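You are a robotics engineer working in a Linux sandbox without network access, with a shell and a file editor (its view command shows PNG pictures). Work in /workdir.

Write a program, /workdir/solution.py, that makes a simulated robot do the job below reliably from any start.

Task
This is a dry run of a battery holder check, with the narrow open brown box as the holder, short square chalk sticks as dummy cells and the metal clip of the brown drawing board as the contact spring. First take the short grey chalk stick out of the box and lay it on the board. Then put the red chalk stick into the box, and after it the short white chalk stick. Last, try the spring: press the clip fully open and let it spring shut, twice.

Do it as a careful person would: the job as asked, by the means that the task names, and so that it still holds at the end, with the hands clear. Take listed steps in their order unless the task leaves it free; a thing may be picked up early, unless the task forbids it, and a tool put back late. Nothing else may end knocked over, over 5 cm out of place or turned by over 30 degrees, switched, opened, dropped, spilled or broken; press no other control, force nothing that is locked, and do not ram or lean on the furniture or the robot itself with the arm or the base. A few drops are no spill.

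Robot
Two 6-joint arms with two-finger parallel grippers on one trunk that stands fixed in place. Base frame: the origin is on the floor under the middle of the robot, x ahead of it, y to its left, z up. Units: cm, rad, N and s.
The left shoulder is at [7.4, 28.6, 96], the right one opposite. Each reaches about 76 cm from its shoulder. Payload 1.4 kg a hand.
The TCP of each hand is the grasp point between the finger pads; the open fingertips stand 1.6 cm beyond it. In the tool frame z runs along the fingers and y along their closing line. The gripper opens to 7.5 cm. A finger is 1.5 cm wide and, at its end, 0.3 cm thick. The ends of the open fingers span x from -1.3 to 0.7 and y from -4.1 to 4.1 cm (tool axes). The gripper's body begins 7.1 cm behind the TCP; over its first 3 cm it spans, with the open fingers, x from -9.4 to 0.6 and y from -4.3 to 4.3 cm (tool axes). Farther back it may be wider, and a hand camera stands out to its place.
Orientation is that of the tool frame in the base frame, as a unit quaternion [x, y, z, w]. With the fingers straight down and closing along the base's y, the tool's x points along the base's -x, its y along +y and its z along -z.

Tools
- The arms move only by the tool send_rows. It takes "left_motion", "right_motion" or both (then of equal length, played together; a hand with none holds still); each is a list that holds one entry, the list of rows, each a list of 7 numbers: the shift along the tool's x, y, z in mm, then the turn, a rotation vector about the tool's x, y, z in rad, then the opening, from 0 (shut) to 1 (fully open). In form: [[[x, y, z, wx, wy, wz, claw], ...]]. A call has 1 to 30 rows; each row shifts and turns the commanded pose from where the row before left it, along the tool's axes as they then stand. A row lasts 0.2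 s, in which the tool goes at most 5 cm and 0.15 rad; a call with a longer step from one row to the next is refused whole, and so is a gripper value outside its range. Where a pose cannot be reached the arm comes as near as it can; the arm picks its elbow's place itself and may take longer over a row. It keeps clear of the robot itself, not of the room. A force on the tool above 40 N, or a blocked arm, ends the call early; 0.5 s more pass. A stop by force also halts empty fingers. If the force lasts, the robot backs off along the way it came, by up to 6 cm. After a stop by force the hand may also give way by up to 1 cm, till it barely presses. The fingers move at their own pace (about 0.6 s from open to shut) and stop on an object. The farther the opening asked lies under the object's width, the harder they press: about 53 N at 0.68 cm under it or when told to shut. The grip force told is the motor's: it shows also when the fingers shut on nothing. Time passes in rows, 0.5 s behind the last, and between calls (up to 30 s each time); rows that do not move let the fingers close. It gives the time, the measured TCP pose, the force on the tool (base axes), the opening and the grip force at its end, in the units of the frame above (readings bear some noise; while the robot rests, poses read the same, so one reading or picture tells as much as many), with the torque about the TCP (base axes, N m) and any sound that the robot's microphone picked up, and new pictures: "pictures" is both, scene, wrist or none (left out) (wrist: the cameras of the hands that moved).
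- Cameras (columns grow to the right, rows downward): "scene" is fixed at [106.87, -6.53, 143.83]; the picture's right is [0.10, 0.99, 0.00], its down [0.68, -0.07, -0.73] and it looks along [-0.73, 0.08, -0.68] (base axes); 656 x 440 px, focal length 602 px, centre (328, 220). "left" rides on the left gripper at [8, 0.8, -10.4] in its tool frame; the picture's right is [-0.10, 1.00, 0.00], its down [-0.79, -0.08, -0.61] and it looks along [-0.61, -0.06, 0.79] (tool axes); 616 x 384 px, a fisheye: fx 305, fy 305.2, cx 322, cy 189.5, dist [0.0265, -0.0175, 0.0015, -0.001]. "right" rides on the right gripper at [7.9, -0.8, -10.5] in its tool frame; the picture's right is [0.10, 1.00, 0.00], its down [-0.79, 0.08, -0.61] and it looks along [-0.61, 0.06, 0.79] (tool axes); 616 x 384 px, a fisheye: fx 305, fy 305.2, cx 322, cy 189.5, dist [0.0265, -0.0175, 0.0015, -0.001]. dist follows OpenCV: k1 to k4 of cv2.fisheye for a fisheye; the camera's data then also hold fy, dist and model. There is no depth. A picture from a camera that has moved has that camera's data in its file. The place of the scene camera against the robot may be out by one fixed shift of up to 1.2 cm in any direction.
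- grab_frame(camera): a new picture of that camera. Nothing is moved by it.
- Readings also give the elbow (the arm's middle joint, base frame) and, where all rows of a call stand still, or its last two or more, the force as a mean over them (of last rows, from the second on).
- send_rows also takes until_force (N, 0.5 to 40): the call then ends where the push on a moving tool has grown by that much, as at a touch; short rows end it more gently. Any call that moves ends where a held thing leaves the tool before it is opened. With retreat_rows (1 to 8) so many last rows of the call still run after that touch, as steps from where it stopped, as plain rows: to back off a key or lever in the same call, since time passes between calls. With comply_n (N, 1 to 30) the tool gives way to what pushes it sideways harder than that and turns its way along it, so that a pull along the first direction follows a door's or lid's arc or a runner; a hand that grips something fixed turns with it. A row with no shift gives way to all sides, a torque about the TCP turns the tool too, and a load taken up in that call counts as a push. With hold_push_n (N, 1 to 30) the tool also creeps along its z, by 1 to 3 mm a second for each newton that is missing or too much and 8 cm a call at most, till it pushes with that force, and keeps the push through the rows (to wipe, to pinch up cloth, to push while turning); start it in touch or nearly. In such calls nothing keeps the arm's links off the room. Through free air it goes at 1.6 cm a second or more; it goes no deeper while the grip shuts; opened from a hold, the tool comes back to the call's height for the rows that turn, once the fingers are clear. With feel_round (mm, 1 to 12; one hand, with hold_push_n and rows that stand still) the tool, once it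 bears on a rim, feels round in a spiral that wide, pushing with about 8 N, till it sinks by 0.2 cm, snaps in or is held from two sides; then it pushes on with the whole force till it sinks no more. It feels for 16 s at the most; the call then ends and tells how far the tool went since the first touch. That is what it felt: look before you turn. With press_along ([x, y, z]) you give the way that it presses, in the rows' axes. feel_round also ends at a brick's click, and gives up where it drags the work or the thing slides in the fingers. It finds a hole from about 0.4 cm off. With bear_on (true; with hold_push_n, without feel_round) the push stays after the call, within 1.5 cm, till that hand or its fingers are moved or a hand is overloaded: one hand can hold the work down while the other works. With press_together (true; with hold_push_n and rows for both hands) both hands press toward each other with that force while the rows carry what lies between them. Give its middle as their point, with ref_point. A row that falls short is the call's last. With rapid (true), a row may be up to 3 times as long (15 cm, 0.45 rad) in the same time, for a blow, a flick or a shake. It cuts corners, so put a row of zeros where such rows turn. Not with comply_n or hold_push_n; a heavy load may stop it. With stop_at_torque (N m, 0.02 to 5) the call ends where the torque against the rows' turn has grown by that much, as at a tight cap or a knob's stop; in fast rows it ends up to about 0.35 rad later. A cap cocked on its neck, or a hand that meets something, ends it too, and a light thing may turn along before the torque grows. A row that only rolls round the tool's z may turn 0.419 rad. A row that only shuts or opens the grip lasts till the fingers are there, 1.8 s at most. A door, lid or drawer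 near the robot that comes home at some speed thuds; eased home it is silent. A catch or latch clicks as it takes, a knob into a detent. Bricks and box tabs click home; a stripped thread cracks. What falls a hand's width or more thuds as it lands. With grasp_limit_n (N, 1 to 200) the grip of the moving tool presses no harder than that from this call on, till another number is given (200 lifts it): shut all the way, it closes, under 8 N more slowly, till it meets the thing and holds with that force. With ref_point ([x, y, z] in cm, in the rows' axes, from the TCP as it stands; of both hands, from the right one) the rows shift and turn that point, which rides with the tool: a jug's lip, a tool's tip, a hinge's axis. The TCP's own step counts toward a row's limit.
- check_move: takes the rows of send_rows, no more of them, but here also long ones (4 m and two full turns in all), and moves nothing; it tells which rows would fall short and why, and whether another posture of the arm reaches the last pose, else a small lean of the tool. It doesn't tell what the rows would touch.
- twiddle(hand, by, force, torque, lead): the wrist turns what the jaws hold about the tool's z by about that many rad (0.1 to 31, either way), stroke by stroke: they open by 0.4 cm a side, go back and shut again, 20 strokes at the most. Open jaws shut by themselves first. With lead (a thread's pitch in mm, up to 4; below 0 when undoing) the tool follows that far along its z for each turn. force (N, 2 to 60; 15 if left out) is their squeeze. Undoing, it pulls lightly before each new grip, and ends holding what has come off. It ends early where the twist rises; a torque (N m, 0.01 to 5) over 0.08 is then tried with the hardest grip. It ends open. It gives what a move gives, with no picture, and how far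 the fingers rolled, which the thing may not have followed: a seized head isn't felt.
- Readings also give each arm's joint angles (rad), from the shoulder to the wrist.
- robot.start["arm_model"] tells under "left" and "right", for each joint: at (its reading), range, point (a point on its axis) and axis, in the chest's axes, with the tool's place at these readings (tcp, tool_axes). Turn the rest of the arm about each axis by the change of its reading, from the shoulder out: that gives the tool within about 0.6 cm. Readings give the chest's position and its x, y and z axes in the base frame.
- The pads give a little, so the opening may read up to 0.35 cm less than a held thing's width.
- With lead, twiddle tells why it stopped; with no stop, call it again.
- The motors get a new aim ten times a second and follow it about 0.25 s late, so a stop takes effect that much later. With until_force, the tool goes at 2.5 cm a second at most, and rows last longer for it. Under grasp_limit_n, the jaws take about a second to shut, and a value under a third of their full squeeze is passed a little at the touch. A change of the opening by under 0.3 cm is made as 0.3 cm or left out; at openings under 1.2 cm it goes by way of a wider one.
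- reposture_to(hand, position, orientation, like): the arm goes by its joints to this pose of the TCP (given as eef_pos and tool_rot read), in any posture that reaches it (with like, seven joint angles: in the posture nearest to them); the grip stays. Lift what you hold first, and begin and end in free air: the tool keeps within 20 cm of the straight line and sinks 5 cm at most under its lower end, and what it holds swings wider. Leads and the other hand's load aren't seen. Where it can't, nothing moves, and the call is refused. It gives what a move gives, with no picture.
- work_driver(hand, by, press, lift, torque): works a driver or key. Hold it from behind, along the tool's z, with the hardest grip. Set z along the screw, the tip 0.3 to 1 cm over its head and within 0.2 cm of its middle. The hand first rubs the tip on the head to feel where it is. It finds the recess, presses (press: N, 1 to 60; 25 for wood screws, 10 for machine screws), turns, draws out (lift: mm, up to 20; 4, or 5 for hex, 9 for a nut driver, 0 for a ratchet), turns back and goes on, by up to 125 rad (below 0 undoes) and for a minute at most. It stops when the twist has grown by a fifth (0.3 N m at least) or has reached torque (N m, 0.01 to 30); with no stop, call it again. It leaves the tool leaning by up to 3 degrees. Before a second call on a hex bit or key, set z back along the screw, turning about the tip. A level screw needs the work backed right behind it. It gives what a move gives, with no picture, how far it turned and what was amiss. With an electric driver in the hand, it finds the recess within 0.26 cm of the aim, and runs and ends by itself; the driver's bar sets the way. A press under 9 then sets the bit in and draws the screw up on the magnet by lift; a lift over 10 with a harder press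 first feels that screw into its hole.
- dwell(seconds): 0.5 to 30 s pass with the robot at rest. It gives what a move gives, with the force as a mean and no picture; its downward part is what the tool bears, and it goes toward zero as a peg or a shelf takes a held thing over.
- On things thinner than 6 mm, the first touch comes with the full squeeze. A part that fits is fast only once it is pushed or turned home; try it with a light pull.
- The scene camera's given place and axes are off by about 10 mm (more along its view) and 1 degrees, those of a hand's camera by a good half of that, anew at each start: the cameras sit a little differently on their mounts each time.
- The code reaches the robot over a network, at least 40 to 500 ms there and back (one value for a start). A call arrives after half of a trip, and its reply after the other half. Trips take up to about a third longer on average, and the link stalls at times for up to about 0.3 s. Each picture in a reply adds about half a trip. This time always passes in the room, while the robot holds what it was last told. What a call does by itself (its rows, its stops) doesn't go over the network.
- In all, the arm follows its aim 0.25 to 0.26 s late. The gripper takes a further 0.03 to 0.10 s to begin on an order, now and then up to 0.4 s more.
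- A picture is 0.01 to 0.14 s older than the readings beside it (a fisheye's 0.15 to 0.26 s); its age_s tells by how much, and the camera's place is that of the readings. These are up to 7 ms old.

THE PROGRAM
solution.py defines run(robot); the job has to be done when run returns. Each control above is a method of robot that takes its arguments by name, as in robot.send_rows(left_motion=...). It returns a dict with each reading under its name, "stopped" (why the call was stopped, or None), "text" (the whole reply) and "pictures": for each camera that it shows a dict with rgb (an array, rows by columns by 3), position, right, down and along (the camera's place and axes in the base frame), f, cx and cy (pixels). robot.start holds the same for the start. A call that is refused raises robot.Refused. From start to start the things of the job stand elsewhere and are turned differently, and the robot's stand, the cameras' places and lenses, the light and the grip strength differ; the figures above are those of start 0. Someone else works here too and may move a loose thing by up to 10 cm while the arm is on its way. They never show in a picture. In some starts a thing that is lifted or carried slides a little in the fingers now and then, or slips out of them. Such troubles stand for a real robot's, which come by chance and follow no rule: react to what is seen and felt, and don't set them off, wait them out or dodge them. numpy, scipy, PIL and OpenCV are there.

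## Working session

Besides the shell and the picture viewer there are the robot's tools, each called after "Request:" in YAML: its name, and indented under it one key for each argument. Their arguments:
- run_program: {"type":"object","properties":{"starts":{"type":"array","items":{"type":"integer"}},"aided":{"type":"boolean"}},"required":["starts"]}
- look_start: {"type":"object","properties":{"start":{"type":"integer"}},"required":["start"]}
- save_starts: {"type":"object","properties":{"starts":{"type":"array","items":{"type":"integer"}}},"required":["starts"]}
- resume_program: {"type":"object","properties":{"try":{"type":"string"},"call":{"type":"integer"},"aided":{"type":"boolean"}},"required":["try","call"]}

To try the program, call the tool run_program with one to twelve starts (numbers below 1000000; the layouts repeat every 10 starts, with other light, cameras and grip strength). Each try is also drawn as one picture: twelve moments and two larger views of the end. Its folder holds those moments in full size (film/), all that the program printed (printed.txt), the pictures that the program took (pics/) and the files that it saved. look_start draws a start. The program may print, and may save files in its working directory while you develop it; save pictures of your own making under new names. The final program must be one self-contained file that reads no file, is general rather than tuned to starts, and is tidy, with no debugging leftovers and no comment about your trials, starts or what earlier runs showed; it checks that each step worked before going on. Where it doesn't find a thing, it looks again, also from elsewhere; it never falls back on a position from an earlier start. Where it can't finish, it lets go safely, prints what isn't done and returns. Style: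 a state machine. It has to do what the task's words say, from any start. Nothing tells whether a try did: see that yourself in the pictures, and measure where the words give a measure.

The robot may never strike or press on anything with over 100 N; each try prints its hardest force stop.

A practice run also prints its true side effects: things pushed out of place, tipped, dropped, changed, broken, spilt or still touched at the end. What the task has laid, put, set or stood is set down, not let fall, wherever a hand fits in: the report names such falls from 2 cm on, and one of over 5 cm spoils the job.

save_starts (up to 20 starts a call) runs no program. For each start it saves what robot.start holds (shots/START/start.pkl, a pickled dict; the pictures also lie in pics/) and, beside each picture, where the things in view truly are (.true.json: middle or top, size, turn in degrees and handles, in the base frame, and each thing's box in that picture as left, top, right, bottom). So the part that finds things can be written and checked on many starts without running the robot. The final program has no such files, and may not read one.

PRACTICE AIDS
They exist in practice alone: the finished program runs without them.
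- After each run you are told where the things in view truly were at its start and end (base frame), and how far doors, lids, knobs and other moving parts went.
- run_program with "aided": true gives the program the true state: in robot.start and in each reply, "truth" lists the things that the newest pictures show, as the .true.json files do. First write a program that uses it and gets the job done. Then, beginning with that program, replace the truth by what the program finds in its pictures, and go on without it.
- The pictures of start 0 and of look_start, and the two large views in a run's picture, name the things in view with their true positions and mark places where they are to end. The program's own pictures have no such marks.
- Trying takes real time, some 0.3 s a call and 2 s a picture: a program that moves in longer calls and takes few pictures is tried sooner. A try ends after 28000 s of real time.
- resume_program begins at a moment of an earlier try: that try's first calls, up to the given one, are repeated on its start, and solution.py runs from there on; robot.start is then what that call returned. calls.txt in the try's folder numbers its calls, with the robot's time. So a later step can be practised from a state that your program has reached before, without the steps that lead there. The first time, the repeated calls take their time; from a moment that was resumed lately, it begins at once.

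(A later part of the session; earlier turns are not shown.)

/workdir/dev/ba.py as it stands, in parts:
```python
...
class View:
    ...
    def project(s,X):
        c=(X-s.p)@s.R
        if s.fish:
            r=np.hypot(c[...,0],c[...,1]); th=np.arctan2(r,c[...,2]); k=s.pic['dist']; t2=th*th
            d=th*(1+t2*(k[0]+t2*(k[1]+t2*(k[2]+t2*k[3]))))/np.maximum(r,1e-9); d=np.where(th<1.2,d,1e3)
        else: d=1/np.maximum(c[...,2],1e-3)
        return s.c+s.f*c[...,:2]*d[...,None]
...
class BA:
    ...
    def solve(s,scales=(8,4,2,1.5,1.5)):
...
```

View /workdir/tmp/f.png

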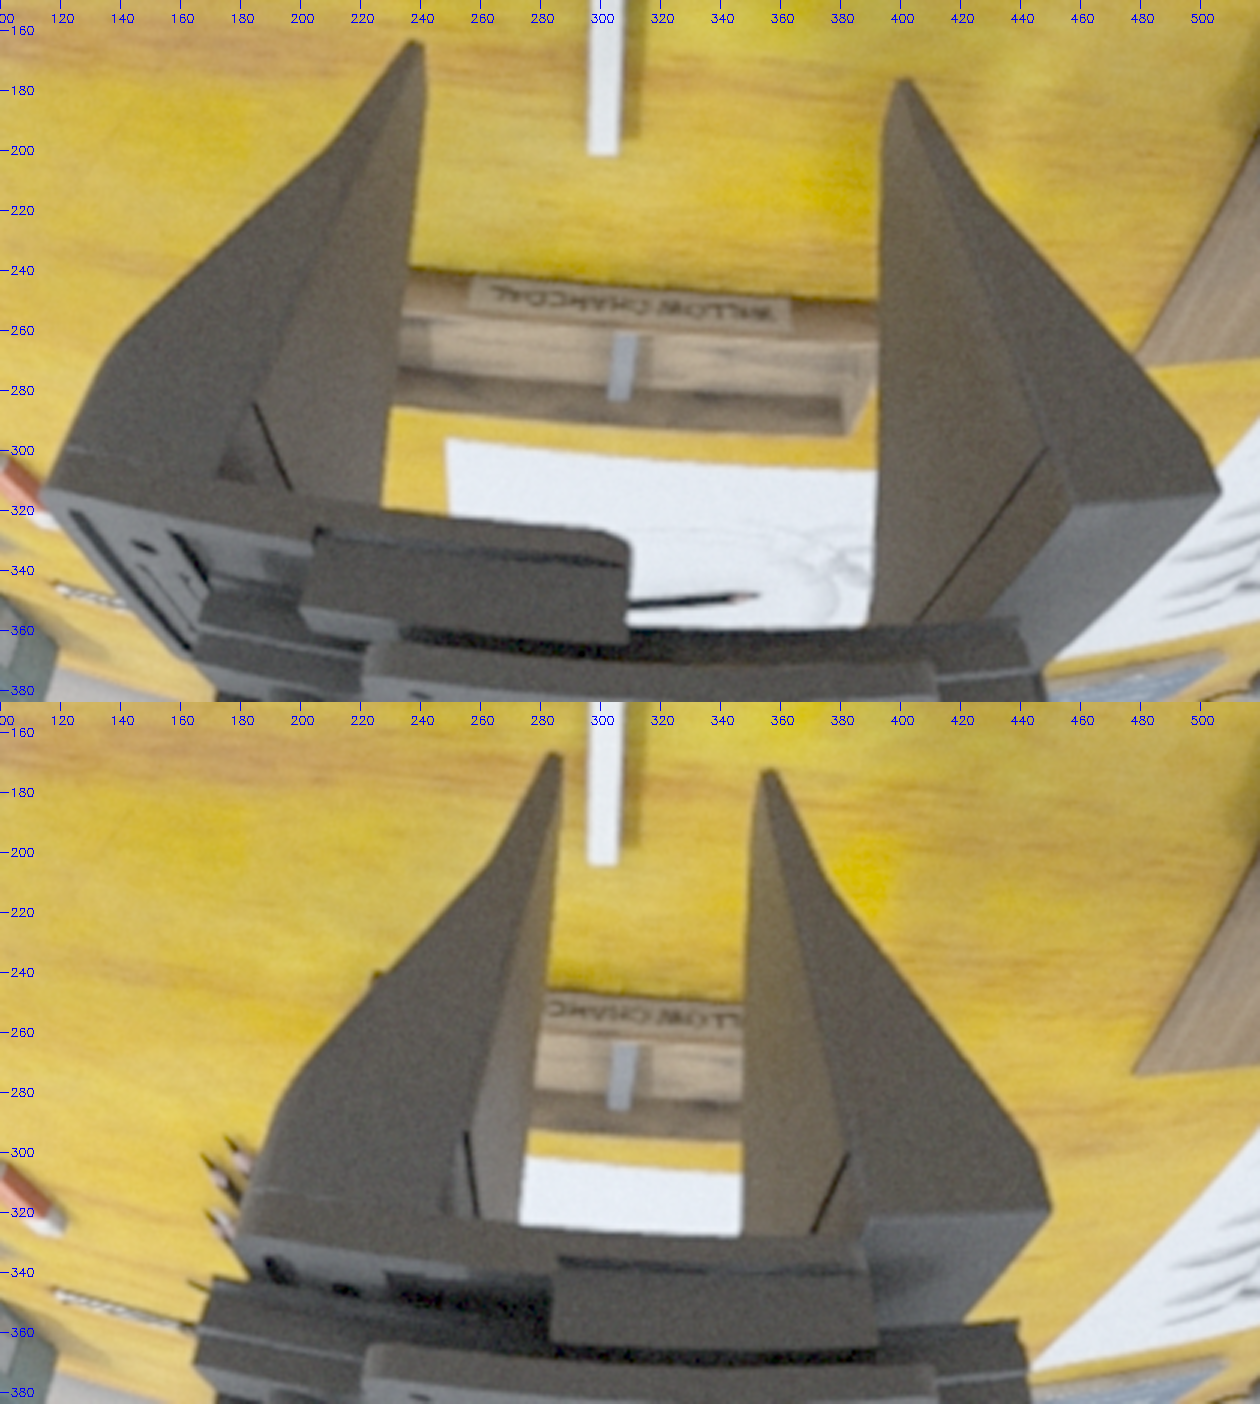

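View /workdir/tmp/f2.png

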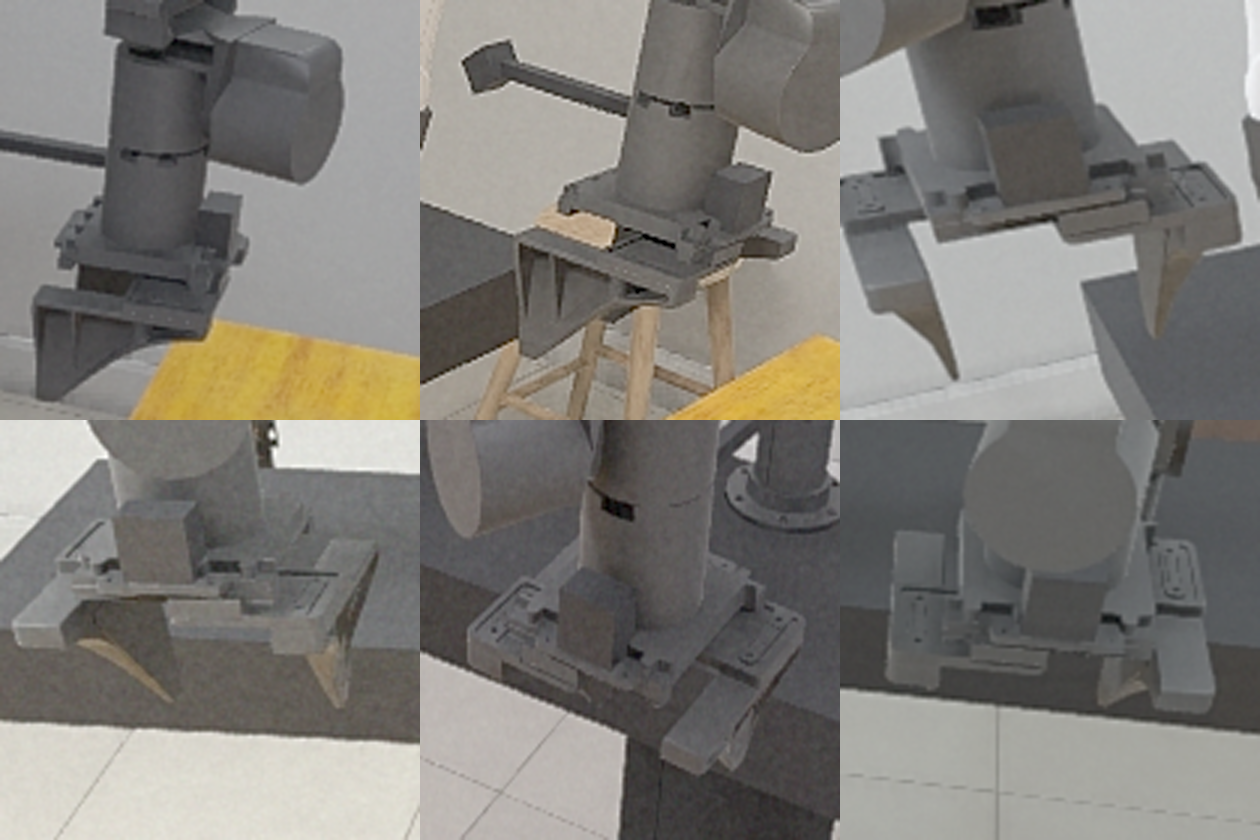

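```bash
cd /workdir; cat > dev/t8.py <<'EOF'
import sys; sys.path.insert(0,'dev')
from ba import *
from scipy.optimize import least_squares
log=pickle.load(open('runs/002_start0/log.pkl','rb')); r=log[5]['r']
v=View(r['pictures']['right']); p=np.array(r['right_eef_pos']); R=Rot.from_quat(r['right_tool_rot']).as_matrix()
v.p=R.T@(v.p-p); v.R=R.T@v.R; p0=v.p.copy()
def f(x):
    v.p=p0+x; return (v.project(np.array([[0.6,-3.9,1.6],[0.6,3.9,1.6]]))-[[237.6,163.3],[401.7,176]]).ravel()
x=least_squares(f,np.zeros(3)).x; print('mount',x,f(x))
for sg,pts in ((-1,[((238,163.5),(284,167)),((210,199),(263,204)),((137,266),(194,282)),((114,313),(179,329)),((184,284),(255,293))]),(1,[((402,176),(356,172)),((428,214),(376,210)),((500,297),(445,300)),((507,314),(451,319)),((458,319),(389,322)),((449,299),(383,300))])):
    for a,b in pts:
        g=lambda X: (v.project(np.array([X+[0,sg*3.745,0],X+[0,sg*1.51,0]]))-[a,b]).ravel()
        X=least_squares(g,np.zeros(3)).x; print(sg,np.round(X,2),np.round(g(X),1))
# inner far edge of the fingers, assumed in the pad plane
for sg,pts in ((-1,[(242,180),(240,210),(237,240),(231,285),(227,318)]),(1,[(395,190),(393,220),(392,260),(392,300),(389,358)])):
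    for a in pts:
        X=least_squares(lambda x:v.project(np.array([x[0],sg*3.745,x[1]]))-a,np.zeros(2)).x; print('far edge',sg,np.round(X,2))
EOF
python3 dev/t8.py
```

```text
mount [ 0.50943399 -0.00963181  0.42108803] [ 0.02018021 -0.287835   -0.02716374  0.29582176]
-1 [ 0.36 -0.22  1.92] [-0.   0.1  0.  -0.1]
-1 [ 0.39 -0.8  -0.88] [-0.   0.3  0.  -0.3]
-1 [ 0.16 -2.6  -4.65] [-0.6  3.3  0.4 -3.2]
-1 [ 0.54 -2.45 -6.67] [-0.2  0.6  0.1 -0.6]
-1 [ 0.67 -0.43 -5.23] [-0.  0.  0. -0.]
1 [0.71 0.11 1.46] [-0.  0.  0. -0.]
1 [ 0.78  0.66 -1.22] [ 0.  -0.3 -0.   0.3]
1 [ 0.7   2.47 -5.3 ] [-0.  -0.3  0.   0.2]
1 [ 0.66  2.51 -6.  ] [-0.  -0.2  0.   0.2]
1 [ 0.84  0.42 -6.1 ] [-0.  -0.1  0.   0. ]
1 [ 0.74  0.36 -5.29] [-0.  -0.1 -0.   0.1]
far edge -1 [-0.37  1.61]
far edge -1 [-1.55  0.74]
far edge -1 [-2.49 -0.39]
far edge -1 [-3.42 -2.38]
far edge -1 [-4.02 -3.81]
far edge 1 [-0.2   1.53]
far edge 1 [-1.32  0.57]
far edge 1 [-2.52 -0.98]
far edge 1 [-3.48 -2.65]
far edge 1 [-5.08 -4.96]
```

```bash
cd /workdir; mkdir -p src; cat > src/a_geometry.py <<'EOF'
"""Dry run of a battery holder check with three chalk sticks, a box and a drawing board's clip.

The arms' readings are some degrees off, so every wrist picture is matched to the grain of the
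table, which calibrates the arms and cameras as the job goes on. Things are found by colour and
outline, and the fingers are steered to them by sight. Lengths are in cm, angles in rad.
"""
import itertools
from dataclasses import dataclass, replace
from functools import cached_property

import cv2
import numpy as np

UP = np.array([0.0, 0.0, 1.0])
FINGERS_DOWN = np.diag([-1.0, 1.0, -1.0])
TABLE_GUESS = 76.0

# The hand, in its tool frame.
FULL_OPENING = 7.5
TIP = np.array([0.1, 0.0, 1.6])
FINGER_APEX = np.array([0.6, 0.15, 1.6])
FINGER_FRONT = 0.65
FINGER_SECTIONS = [(1.6, -0.4, 0.3), (0.65, -1.45, 0.45), (-0.9, -2.6, 0.75), (-2.6, -3.5, 1.45),
                   (-5.2, -5.1, 2.55), (-6.2, -9.4, 2.55)]  # z, rear x, thickness
CAMERA_CORNER = np.array([10.0, 0.0, -10.0])


# ---------------------------------------------------------------------------------- geometry

def turn(vector):
    """Rotation matrix of a rotation vector."""
    return cv2.Rodrigues(np.asarray(vector, float))[0]


def turn_vector(matrix):
    return cv2.Rodrigues(np.ascontiguousarray(matrix, float))[0].ravel()


def unit(angle):
    return np.array([np.cos(angle), np.sin(angle), 0.0])


def wrap(angle, period=2 * np.pi):
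    return (angle + period / 2) % period - period / 2


def ramp(value, low, high):
    return np.clip((value - low) / (high - low), 0.0, 1.0)


def skew(vectors):
    return np.cross(np.eye(3), vectors[..., None, :])


def attitude(heading, pitch=0.0, roll=0.0):
    """Tool axes that close across `heading`, pitched along that line and rolled about it."""
    return turn(heading * UP) @ turn([roll, 0, 0]) @ turn([0, -pitch, 0]) @ FINGERS_DOWN


def cuboid(length, width, height):
    return np.array(list(itertools.product((-length / 2, length / 2), (-width / 2, width / 2), (0.0, height))))


def finger_sections(opening):
    """Corners of the fingers' cross-sections in the tool frame: [finger, section, corner, xyz]."""
    return np.array([[[(x, side * (opening / 2 + y), z) for x in (rear, FINGER_FRONT) for y in (0, thickness)]
                      for z, rear, thickness in FINGER_SECTIONS] for side in (-1, 1)])


class Kinematics:
    """One arm's joint model, in the base frame."""

    MIN_ELBOW = 0.6
    JOINT_MARGIN = 0.05

    def __init__(self, start, side):
        model = start["arm_model"][side]
        chest, origin = np.array(start["chest axes"], float).T, np.array(start["chest position"], float)
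        self.joints = [i for i, axis in enumerate(model["axis"]) if np.any(axis)]
        self.rest = np.array(model["at"])[self.joints]
        self.low, self.high = (np.array(model["range"])[self.joints] + [self.JOINT_MARGIN, -self.JOINT_MARGIN]).T
        self.low[2] = self.MIN_ELBOW
        self.points = np.array(model["point"])[self.joints] @ chest.T + origin
        self.axes = np.array(model["axis"])[self.joints] @ chest.T
        self.axes /= np.linalg.norm(self.axes, axis=1, keepdims=True)
        self.tcp = chest @ model["tcp"] + origin
        self.tool = nearest_rotation(chest @ np.array(model["tool_axes"]).T)

    def chain(self, q):
        """TCP, tool axes, and each joint's axis and point."""
        rotation, shift, axes, points = np.eye(3), np.zeros(3), [], []
        for axis, point, angle in zip(self.axes, self.points, q - self.rest):
            axes.append(rotation @ axis)
            points.append(rotation @ point + shift)
            rotation = rotation @ turn(axis * angle)
            shift = points[-1] - rotation @ point
        return rotation @ self.tcp + shift, rotation @ self.tool, np.array(axes), np.array(points)

    def forward(self, q):
        return self.chain(q)[:2]

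    def inverse(self, tcp, tool, q, offsets):
        """Joint readings that bring the tool to a pose, given the readings' offsets; None if out of reach."""
        last = np.inf
        for _ in range(40):
            at, rotation, axes, points = self.chain(q + offsets)
            error = np.r_[tcp - at, 20 * turn_vector(tool @ rotation.T)]
            size = np.linalg.norm(error)
            if size < 0.01:
                return q
            if abs(last - size) < 0.01 * size:
                break
            last = size
            jacobian = np.vstack([np.cross(axes, at - points).T, 20 * axes.T])
            step = np.linalg.solve(jacobian.T @ jacobian + 0.05 * np.eye(6), jacobian.T @ error)
            q = np.clip(q + step * min(1.0, 0.6 / np.abs(step).max()), self.low, self.high)
        return None

    def bearing(self, point):
        return np.arctan2(point[1] - self.points[0, 1], point[0] - self.points[0, 0])

    def radius(self, point):
        return np.linalg.norm((point - self.points[0])[:2])


def nearest_rotation(matrix):
    u, _, vt = np.linalg.svd(matrix)
    return u @ vt


EOF
cat > src/b_views.py <<'EOF'
# ---------------------------------------------------------------------------------- pictures

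class View:
    """A picture with its camera model and the best estimate of where it was taken from."""

    FISHEYE_RIM = 1.04

    def __init__(self, picture, side=None, q=None, opening=None):
        self.rgb, self.side, self.q, self.opening = picture["rgb"], side, q, opening
        self.focal = np.array([picture["f"], picture.get("fy", picture["f"])])
        self.centre = np.array([picture["cx"], picture["cy"]]) - 0.5
        self.distortion = picture["dist"] if picture.get("model") == "fisheye" else None
        self.told_place = np.array(picture["position"], float)
        self.told_axes = nearest_rotation(np.array([picture["right"], picture["down"], picture["along"]]).T)
        self.place, self.axes = self.told_place, self.told_axes
        self.tcp = self.tool = None
        self.own = np.zeros(6)  # shift and turn of this picture that the arm's model does not explain
        self.shown = np.ones(self.rgb.shape[:2], np.float32)

    def project(self, points):
        local = (points - self.place) @ self.axes
        if self.distortion is None:
            scale = 1 / np.maximum(local[..., 2], 1e-3)
        else:
            off_axis = np.maximum(np.hypot(local[..., 0], local[..., 1]), 1e-9)
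            angle = np.arctan2(off_axis, local[..., 2])
            bent = angle * np.polyval([*self.distortion[::-1], 1.0], np.minimum(angle, self.FISHEYE_RIM) ** 2)
            scale = bent / off_axis
        return self.centre + self.focal * local[..., :2] * scale[..., None]

    def sample(self, points, *images):
        """Values of the images at a 2-d array of points; zero outside the picture."""
        pixels = self.project(points).astype(np.float32)
        return [cv2.remap(image, pixels, None, cv2.INTER_LINEAR) for image in images]

    def mask_hand(self):
        """Marks what the fingers, the hand's body and the fisheye's dark rim cover."""
        self.shown[:] = 0
        cv2.circle(self.shown, np.int32(self.centre), int(self.FISHEYE_RIM * self.focal[0]), 1, -1)
        parts = [finger[i:i + 2].reshape(-1, 3) for finger in finger_sections(self.opening) for i in range(5)]
        parts += [cuboid(10.0, 1.0, 3.5) + [-4.3, y, -9.3] for y in np.arange(-5.0, 5.5)]
        for part in parts:
            hull = cv2.convexHull(np.int32(np.round(self.project(self.tcp + part @ self.tool.T))))
            cv2.fillConvexPoly(self.shown, hull, 0)
            cv2.polylines(self.shown, [hull], True, 0, 5)

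    @cached_property
    def colours(self):
        """How well each pixel fits each kind of surface, from 0 to 1."""
        r, g, b = cv2.split(cv2.GaussianBlur(self.rgb.astype(np.float32), (0, 0), 0.7) + 6)
        redness, yellowness = np.log(r / g), np.log(g / b)
        sure = (yellowness > 0.9) & (redness < 0.5) & (r > 70)
        table_r, table_gb = (np.median(r[sure]), np.median((g - b)[sure])) if sure.sum() > 500 else (190.0, 110.0)
        red = ramp(redness, 0.5, 0.68) * (1 - ramp(g / table_r, 0.42, 0.55))
        table = np.maximum(ramp(yellowness, 0.5, 0.72), ramp((g - b) / table_gb, 0.42, 0.58)) * (1 - red)
        plain = 1 - ramp(redness + yellowness, 0.22, 0.4)
        light = b / table_r
        return {"table": table, "red": red, "brown": np.clip(1 - table - red - plain, 0, 1),
                "not table": 1 - table, "metal": plain,
                "white": plain * ramp(light, 0.5, 0.7),
                "grey": plain * ramp(light, 0.15, 0.25) * (1 - ramp(light, 0.85, 1.0))}

    def grain(self, grid):
        """The table's fine pattern on a grid of points, and where it can be trusted."""
        green, table, shown = self.sample(grid, self.rgb[..., 1].astype(np.float32), self.colours["table"], self.shown)
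        cm_per_pixel = ((grid - self.place) ** 2).sum(-1) / (self.place[2] - grid[..., 2]) / self.focal[0]
        good = cv2.erode(np.float32((table > 0.5) & (shown > 0.99) & (cm_per_pixel < 0.32)), np.ones((5, 5)))
        level = np.log(green + 10) * good
        fine, coarse = (cv2.GaussianBlur(level, (0, 0), s) / (cv2.GaussianBlur(good, (0, 0), s) + 1e-6)
                        for s in (1.2, 6))
        return np.clip(fine - coarse, -0.1, 0.1) * good, good


def peak_offset(scores):
    """Sub-pixel offset of a correlation's peak from its middle, and its sharpness; None if there is no clear one."""
    i, j = np.unravel_index(scores.argmax(), scores.shape)
    if scores[i, j] < 0.55 or min(i, j) == 0 or max(i, j) == len(scores) - 1:
        return None
    near = scores[i - 1:i + 2, j - 1:j + 2].astype(float)
    slope = np.array([near[2, 1] - near[0, 1], near[1, 2] - near[1, 0]]) / 2
    twist = (near[2, 2] + near[0, 0] - near[2, 0] - near[0, 2]) / 4
    bend = -np.array([[np.diff(near[:, 1], 2)[0], twist], [twist, np.diff(near[1], 2)[0]]])
    if np.linalg.eigvalsh(bend)[0] < 1e-4:
        return None
    offset = np.array([i, j]) - len(scores) // 2 + np.clip(np.linalg.solve(bend, slope), -1, 1)
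    return offset, np.linalg.cholesky(bend / (1.05 - near[1, 1])).T


def match_grain(first, second, table_z, reach):
    """Patches of table seen in both views: their rays in each camera's frame, and their weights."""
    cell, half = 0.1, 20
    grid = flat_grid(first.place + 10 * first.axes[:, 2], 24, cell, table_z)
    (one, one_good), (two, two_good) = first.grain(grid), second.grain(grid)
    wide = half + int(reach / cell)
    found = []
    for i, j in itertools.product(range(wide, len(grid) - wide, half), repeat=2):
        patch = np.s_[i - half:i + half, j - half:j + half]
        if min(one_good[patch].mean(), two_good[patch].mean()) > 0.8:
            around = two[i - wide:i + wide, j - wide:j + wide]
            peak = peak_offset(cv2.matchTemplate(around, one[patch], cv2.TM_CCOEFF_NORMED))
            if peak:
                found.append((grid[i, j], grid[i, j] + cell * np.r_[peak[0], 0], peak[1] * 3 / cell))
    if len(found) < 8:
        return None
    here, there, weights = map(np.array, zip(*found))
    return (here - first.place) @ first.axes, (there - second.place) @ second.axes, weights


def flat_grid(centre, half_size, cell, z):
    steps = np.arange(-half_size, half_size, cell)
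    return np.stack(np.meshgrid(centre[0] + steps, centre[1] + steps, [z], indexing="ij"), -1)[:, :, 0]


def fingertip_pixels(views):
    """The two open fingers' apexes, from pictures in which only the background changes; None if unclear."""
    view = views[-1]
    brightest = np.max([cv2.GaussianBlur(v.rgb[..., 0].astype(np.float32), (0, 0), 0.6) for v in views], axis=0)
    apexes = []
    for x, y in np.int32(view.project(view.tcp + apex_points(view.opening) @ view.tool.T)):
        window = brightest[y - 45:y + 45, x - 35:x + 35]
        finger, background = np.percentile(window, 5), np.median(window[:25])
        if background < 1.5 * finger + 15:
            return None
        _, labels, stats, _ = cv2.connectedComponentsWithStats(np.uint8(window < 0.6 * finger + 0.4 * background))
        rows, columns = np.nonzero(labels == 1 + stats[1:, cv2.CC_STAT_AREA].argmax())
        top = rows.min()
        if top == 0 or rows.max() < len(window) - 1 or np.sum(rows == top + 3) > 11:
            return None
        apexes.append([x - 35 + columns[rows < top + 3].mean(), y - 45 + top - 0.5])
    return np.array(apexes)


def apex_points(opening):
    return (FINGER_APEX + [0, opening / 2, 0]) * [[1, -1, 1], [1, 1, 1]]


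class Survey:
    """Bundle adjustment of both arms' joint offsets, the cameras' places and the table's height."""

    ARM_SPREAD = [0.02, 0.03, 0.04, 0.06, 0.06, 0.05] + [0.7] * 3 + [0.012] * 3  # joints, mount shift, mount turn
    WRIST_SPREAD = [0.1] * 3 + [0.004] * 3
    SCENE_SPREAD = [1.5] * 3 + [0.025] * 3
    SLOTS = {"left": 1, "right": 13}
    SHARED = 25

    def __init__(self, kinematics, scene):
        self.kinematics, self.scene = kinematics, scene
        self.views, self.matches, self.fingertips = [scene], {}, {}
        self.shared = np.zeros(self.SHARED)  # the table's height, then each arm's twelve numbers
        self.scene_height = None

    @property
    def table_z(self):
        return TABLE_GUESS + self.shared[0]

    def arm(self, side):
        """Joint offsets, and the shift and turn of the camera on its mount."""
        return np.split(self.shared[self.SLOTS[side]:self.SLOTS[side] + 12], [6, 9])

    def set_scale(self, scale):
        """Takes in that things on the table look `scale` times their true size to the scene camera."""
        self.scene_height = (self.scene.place[2] - self.table_z) / scale
        self.shared[0] = self.scene.place[2] - self.scene_height - TABLE_GUESS

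    def scene_view(self, picture):
        view = View(picture)
        view.place, view.axes = self.scene.place, self.scene.axes
        return view

    def add(self, view):
        """Ties a wrist picture to the scene picture and to its neighbours. Tells whether that worked."""
        self.pose(view)
        view.mask_hand()
        apart = [(np.linalg.norm(other.place - view.place), i) for i, other in enumerate(self.views) if other.side]
        partners = [self.scene] + [self.views[i] for distance, i in sorted(apart) if 2 < distance < 25][:2]
        known = sum(other.side == view.side for other, _ in self.matches)
        self.views.append(view)
        for reach in (5.0, 1.5, 0.5) if known < 4 else (2.0, 0.5):
            for other in partners:
                self.matches.pop((view, other), None)
                match = match_grain(view, other, self.table_z, reach)
                if match:
                    self.matches[view, other] = match
            misfits = self.adjust()
        for other in partners:
            if misfits.get((view, other), 0) > 1.5:
                del self.matches[view, other]
                self.adjust()
        view.mask_hand()
        return any((view, other) in self.matches for other in partners)

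    def find_fingertips(self, side):
        """Fixes the camera's place on the hand by where it sees the fingertips."""
        views = [view for view in self.views if view.side == side and view.opening > FULL_OPENING - 0.1]
        pixels = fingertip_pixels(views) if views else None
        if pixels is not None:
            self.fingertips[side] = views[-1], pixels
            self.adjust()
            for view in views:
                view.mask_hand()
        return pixels is not None

    def pose(self, view):
        """Updates a view's pose. Returns the derivative of its shift and turn by the shared numbers."""
        derivative = np.zeros((6, self.SHARED))
        place, axes = view.told_place, view.told_axes
        if view.side:
            offsets, shift, twist = self.arm(view.side)
            read_tcp, read_tool = self.kinematics[view.side].forward(view.q)
            tcp, tool, joint_axes, joint_points = self.kinematics[view.side].chain(view.q + offsets)
            place = tcp + tool @ (read_tool.T @ (place - read_tcp) + shift)
            axes = tool @ turn(twist) @ read_tool.T @ axes
            slot = self.SLOTS[view.side]
            derivative[:, slot:slot + 6] = np.vstack([np.cross(joint_axes, place - joint_points).T, joint_axes.T])
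            derivative[:, slot + 6:slot + 12] = np.kron(np.eye(2), tool)
            view.tcp, view.tool = place + view.own[:3] + turn(view.own[3:]) @ (tcp - place), turn(view.own[3:]) @ tool
        view.place, view.axes = place + view.own[:3], turn(view.own[3:]) @ axes
        return derivative

    def adjust(self):
        """Robust Gauss-Newton steps over all that was seen. Returns each pair of views' typical misfit."""
        spread = np.concatenate([[5.0], self.ARM_SPREAD * 2]
                                + [self.WRIST_SPREAD if view.side else self.SCENE_SPREAD for view in self.views])
        columns = {view: self.SHARED + 6 * i + np.arange(6) for i, view in enumerate(self.views)}
        misfits = {}
        for tolerance in (12, 5, 2, 1.2, 1.2):
            derivatives = {view: self.pose(view) for view in self.views}
            terms = list(self.anchors())
            for pair, (*rays, weights) in self.matches.items():
                gap, jacobian = self.table_gap(pair, rays, derivatives)
                gap = np.einsum("nij,nj->ni", weights, gap)
                size = np.linalg.norm(gap, axis=1)
                misfits[pair], trust = np.median(size), 1 / np.hypot(1, size / tolerance)
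                jacobian = (weights @ jacobian * trust[:, None, None]).reshape(2 * len(gap), -1)
                terms.append((np.r_[:self.SHARED, columns[pair[0]], columns[pair[1]]],
                              (gap * trust[:, None]).ravel(), jacobian))
            values = np.concatenate([self.shared] + [view.own for view in self.views])
            normal, gradient = np.diag(spread ** -2), values / spread ** 2
            for used, residual, jacobian in terms:
                normal[np.ix_(used, used)] += jacobian.T @ jacobian
                gradient[used] += jacobian.T @ residual
            values = values - np.linalg.solve(normal, gradient)
            self.shared = values[:self.SHARED]
            for view in self.views:
                view.own = values[columns[view]]
        for view in self.views:
            self.pose(view)
        return misfits

    def table_gap(self, pair, rays, derivatives):
        """How far apart matched rays meet the table, with the derivative by the shared and both views' numbers."""
        gap, shared, own = 0, 0, []
        for view, local, sign in zip(pair, rays, (1, -1)):
            ray = local @ view.axes.T
            slope, drop = ray / ray[:, 2:], self.table_z - view.place[2]
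            gap = gap + sign * (view.place + slope * drop)[:, :2]
            by_shift = sign * (np.eye(3) - slope[:, :, None] * UP)[:, :2]
            own.append(np.concatenate([by_shift, -by_shift @ skew(slope * drop)], axis=2))
            shared = shared + own[-1] @ derivatives[view]
            shared[:, :, 0] += sign * slope[:, :2]
        return gap, np.concatenate([shared] + own, axis=2)

    def anchors(self):
        """The scale from the board's size and the fingertips' pixels, as (columns, residual, derivative)."""
        if self.scene_height:
            spread = 0.3
            residual = self.scene.place[2] - self.table_z - self.scene_height
            yield [0, self.SHARED + 2], np.array([residual]) / spread, np.array([[-1.0, 1.0]]) / spread
        for side, (view, pixels) in self.fingertips.items():
            spread, step = 0.7, 1e-3
            tips = view.tcp + apex_points(view.opening) @ view.tool.T
            seen = view.project(tips)
            motions = [np.tile(axis, (2, 1)) for axis in view.tool.T]
            motions += [np.cross(axis, tips - view.place) for axis in view.tool.T]
            jacobian = np.array([(view.project(tips - step * motion) - seen).ravel() / step for motion in motions]).T
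            yield self.SLOTS[side] + np.arange(6, 12), (seen - pixels).ravel() / spread, jacobian / spread


EOF
cat > dev/t9.py <<'EOF'
import pickle
exec(open('src/a_geometry.py').read()+open('src/b_views.py').read())
def paint(v):
    c=v.colours; im=c['table'][...,None]*[200,200,0]+c['red'][...,None]*[255,0,0]+c['brown'][...,None]*[100,50,0]+c['white'][...,None]*[255,255,255]+(c['metal']-c['white'])[...,None]*[0,90,200]
    return np.clip(im*(0.35+0.65*v.shown[...,None]),0,255).astype(np.uint8)
if __name__=='__main__':
    T=[]
    for i in (0,2,7,8,9,13,12,18):
        st=pickle.load(open(f'shots/{i}/start.pkl','rb')); T.append(paint(View(st['pictures']['scene']))[140:])
    cv2.imwrite('tmp/f.png',np.vstack([np.hstack(T[i:i+2]) for i in (0,2,4,6)])[...,::-1])
    T=[]
    for n in (0,1,2):
        log=pickle.load(open(f'runs/003_start{n}/log.pkl','rb')); st=log[0]['r']
        K={s:Kinematics(st,s) for s in ('left','right')}; S=Survey(K,View(log[2]['r']['pictures']['scene']))
        for j,i in enumerate((3,18,21,24,28)):
            r=log[i]['r']; v=View(r['pictures']['right'],'right',np.array(r['right_joint angles'])[K['right'].joints],r['right_gripper_width'])
            ok=S.add(v)
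            if j==2: print('tips',S.find_fingertips('right'))
            print(n,i,ok,[len(m[2]) for k,m in S.matches.items() if k[0] is v],np.round(S.table_z,2),np.round(np.degrees(S.arm('right')[0]),1),np.round(S.arm('right')[1],2),np.round(v.own[:3],2))
            if j>2: T.append(paint(v))
    cv2.imwrite('tmp/f2.png',np.vstack([np.hstack(T[i:i+2]) for i in (0,2,4)])[...,::-1])
EOF
time python3 dev/t9.py
```

```text
0 3 True [156] 76.12 [-0.1  0.4 -0.   0.2  0.2 -0.9] [-0.2  -0.11 -0.01] [ 0. -0.  0.]
0 18 True [60, 48] 76.41 [-0.2  0.3 -0.4 -0.  -0.  -0.9] [ 0.32  0.13 -0.04] [ 0.01 -0.01  0.01]
tips True
0 21 True [91, 35, 85] 75.9 [-0.1 -0.2  1.2 -1.1 -0.2 -1. ] [0.3  0.11 0.29] [-0.02  0.05  0.07]
0 24 True [39, 28] 75.75 [-0.2  0.4  0.1 -0.5 -0.2 -1.2] [0.36 0.11 0.21] [-0.16  0.02  0.07]
0 28 True [56, 30, 20] 75.77 [-0.2  0.6 -0.3 -0.3 -0.2 -1.2] [0.35 0.11 0.2 ] [-0.07 -0.03  0.02]
1 3 True [107] 77.62 [ 0.5 -0.7 -1.3 -2.8  0.7 -0.5] [-0.01  0.22 -0.01] [-0.  0.  0.]
1 18 True [40, 36] 77.32 [ 0.6 -1.3 -0.3 -4.   0.9 -0.4] [-0.51  0.14 -0.01] [-0.02  0.01  0.05]
tips True
1 21 True [69, 33, 69] 76.08 [ 0.3 -1.2  1.5 -6.   0.6 -1.4] [-0.46  0.    0.33] [-0.04  0.02  0.09]
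1 24 True [42, 10, 22] 75.85 [ 0.2  0.1 -0.5 -5.2  0.6 -1.7] [-0.38  0.    0.25] [-0.19  0.02  0.02]
1 28 True [41, 28, 17] 75.9 [ 0.2  0.3 -0.9 -5.   0.6 -1.7] [-0.39  0.    0.24] [-0.07 -0.04  0.03]
2 3 True [140] 74.86 [-0.2  0.1  0.6  3.2 -0.5 -0.1] [-0.07 -0.07 -0.18] [ 0. -0.  0.]
2 18 True [51, 45] 75.2 [-0.4  0.4  0.1  3.3 -0.6 -0.1] [ 0.62  0.22 -0.25] [ 0.01 -0.01 -0.01]
tips True
2 21 True [76, 38, 68] 75.72 [-0.2  0.6  1.2  2.1 -0.9 -0.3] [ 0.65  0.23 -1.38] [0.01 0.02 0.08]
2 24 True [62, 8] 75.97 [-0.4  0.3  0.4  3.2 -0.9 -0.9] [ 0.7   0.24 -1.45] [-0.13 -0.04  0.17]
2 28 True [55, 34] 75.88 [-0.5  0.8 -0.1  3.3 -0.9 -0.9] [ 0.71  0.23 -1.47] [-0.06 -0.1  -0.04]
real	0m6.629s
user	0m6.724s
sys	0m0.410s
```

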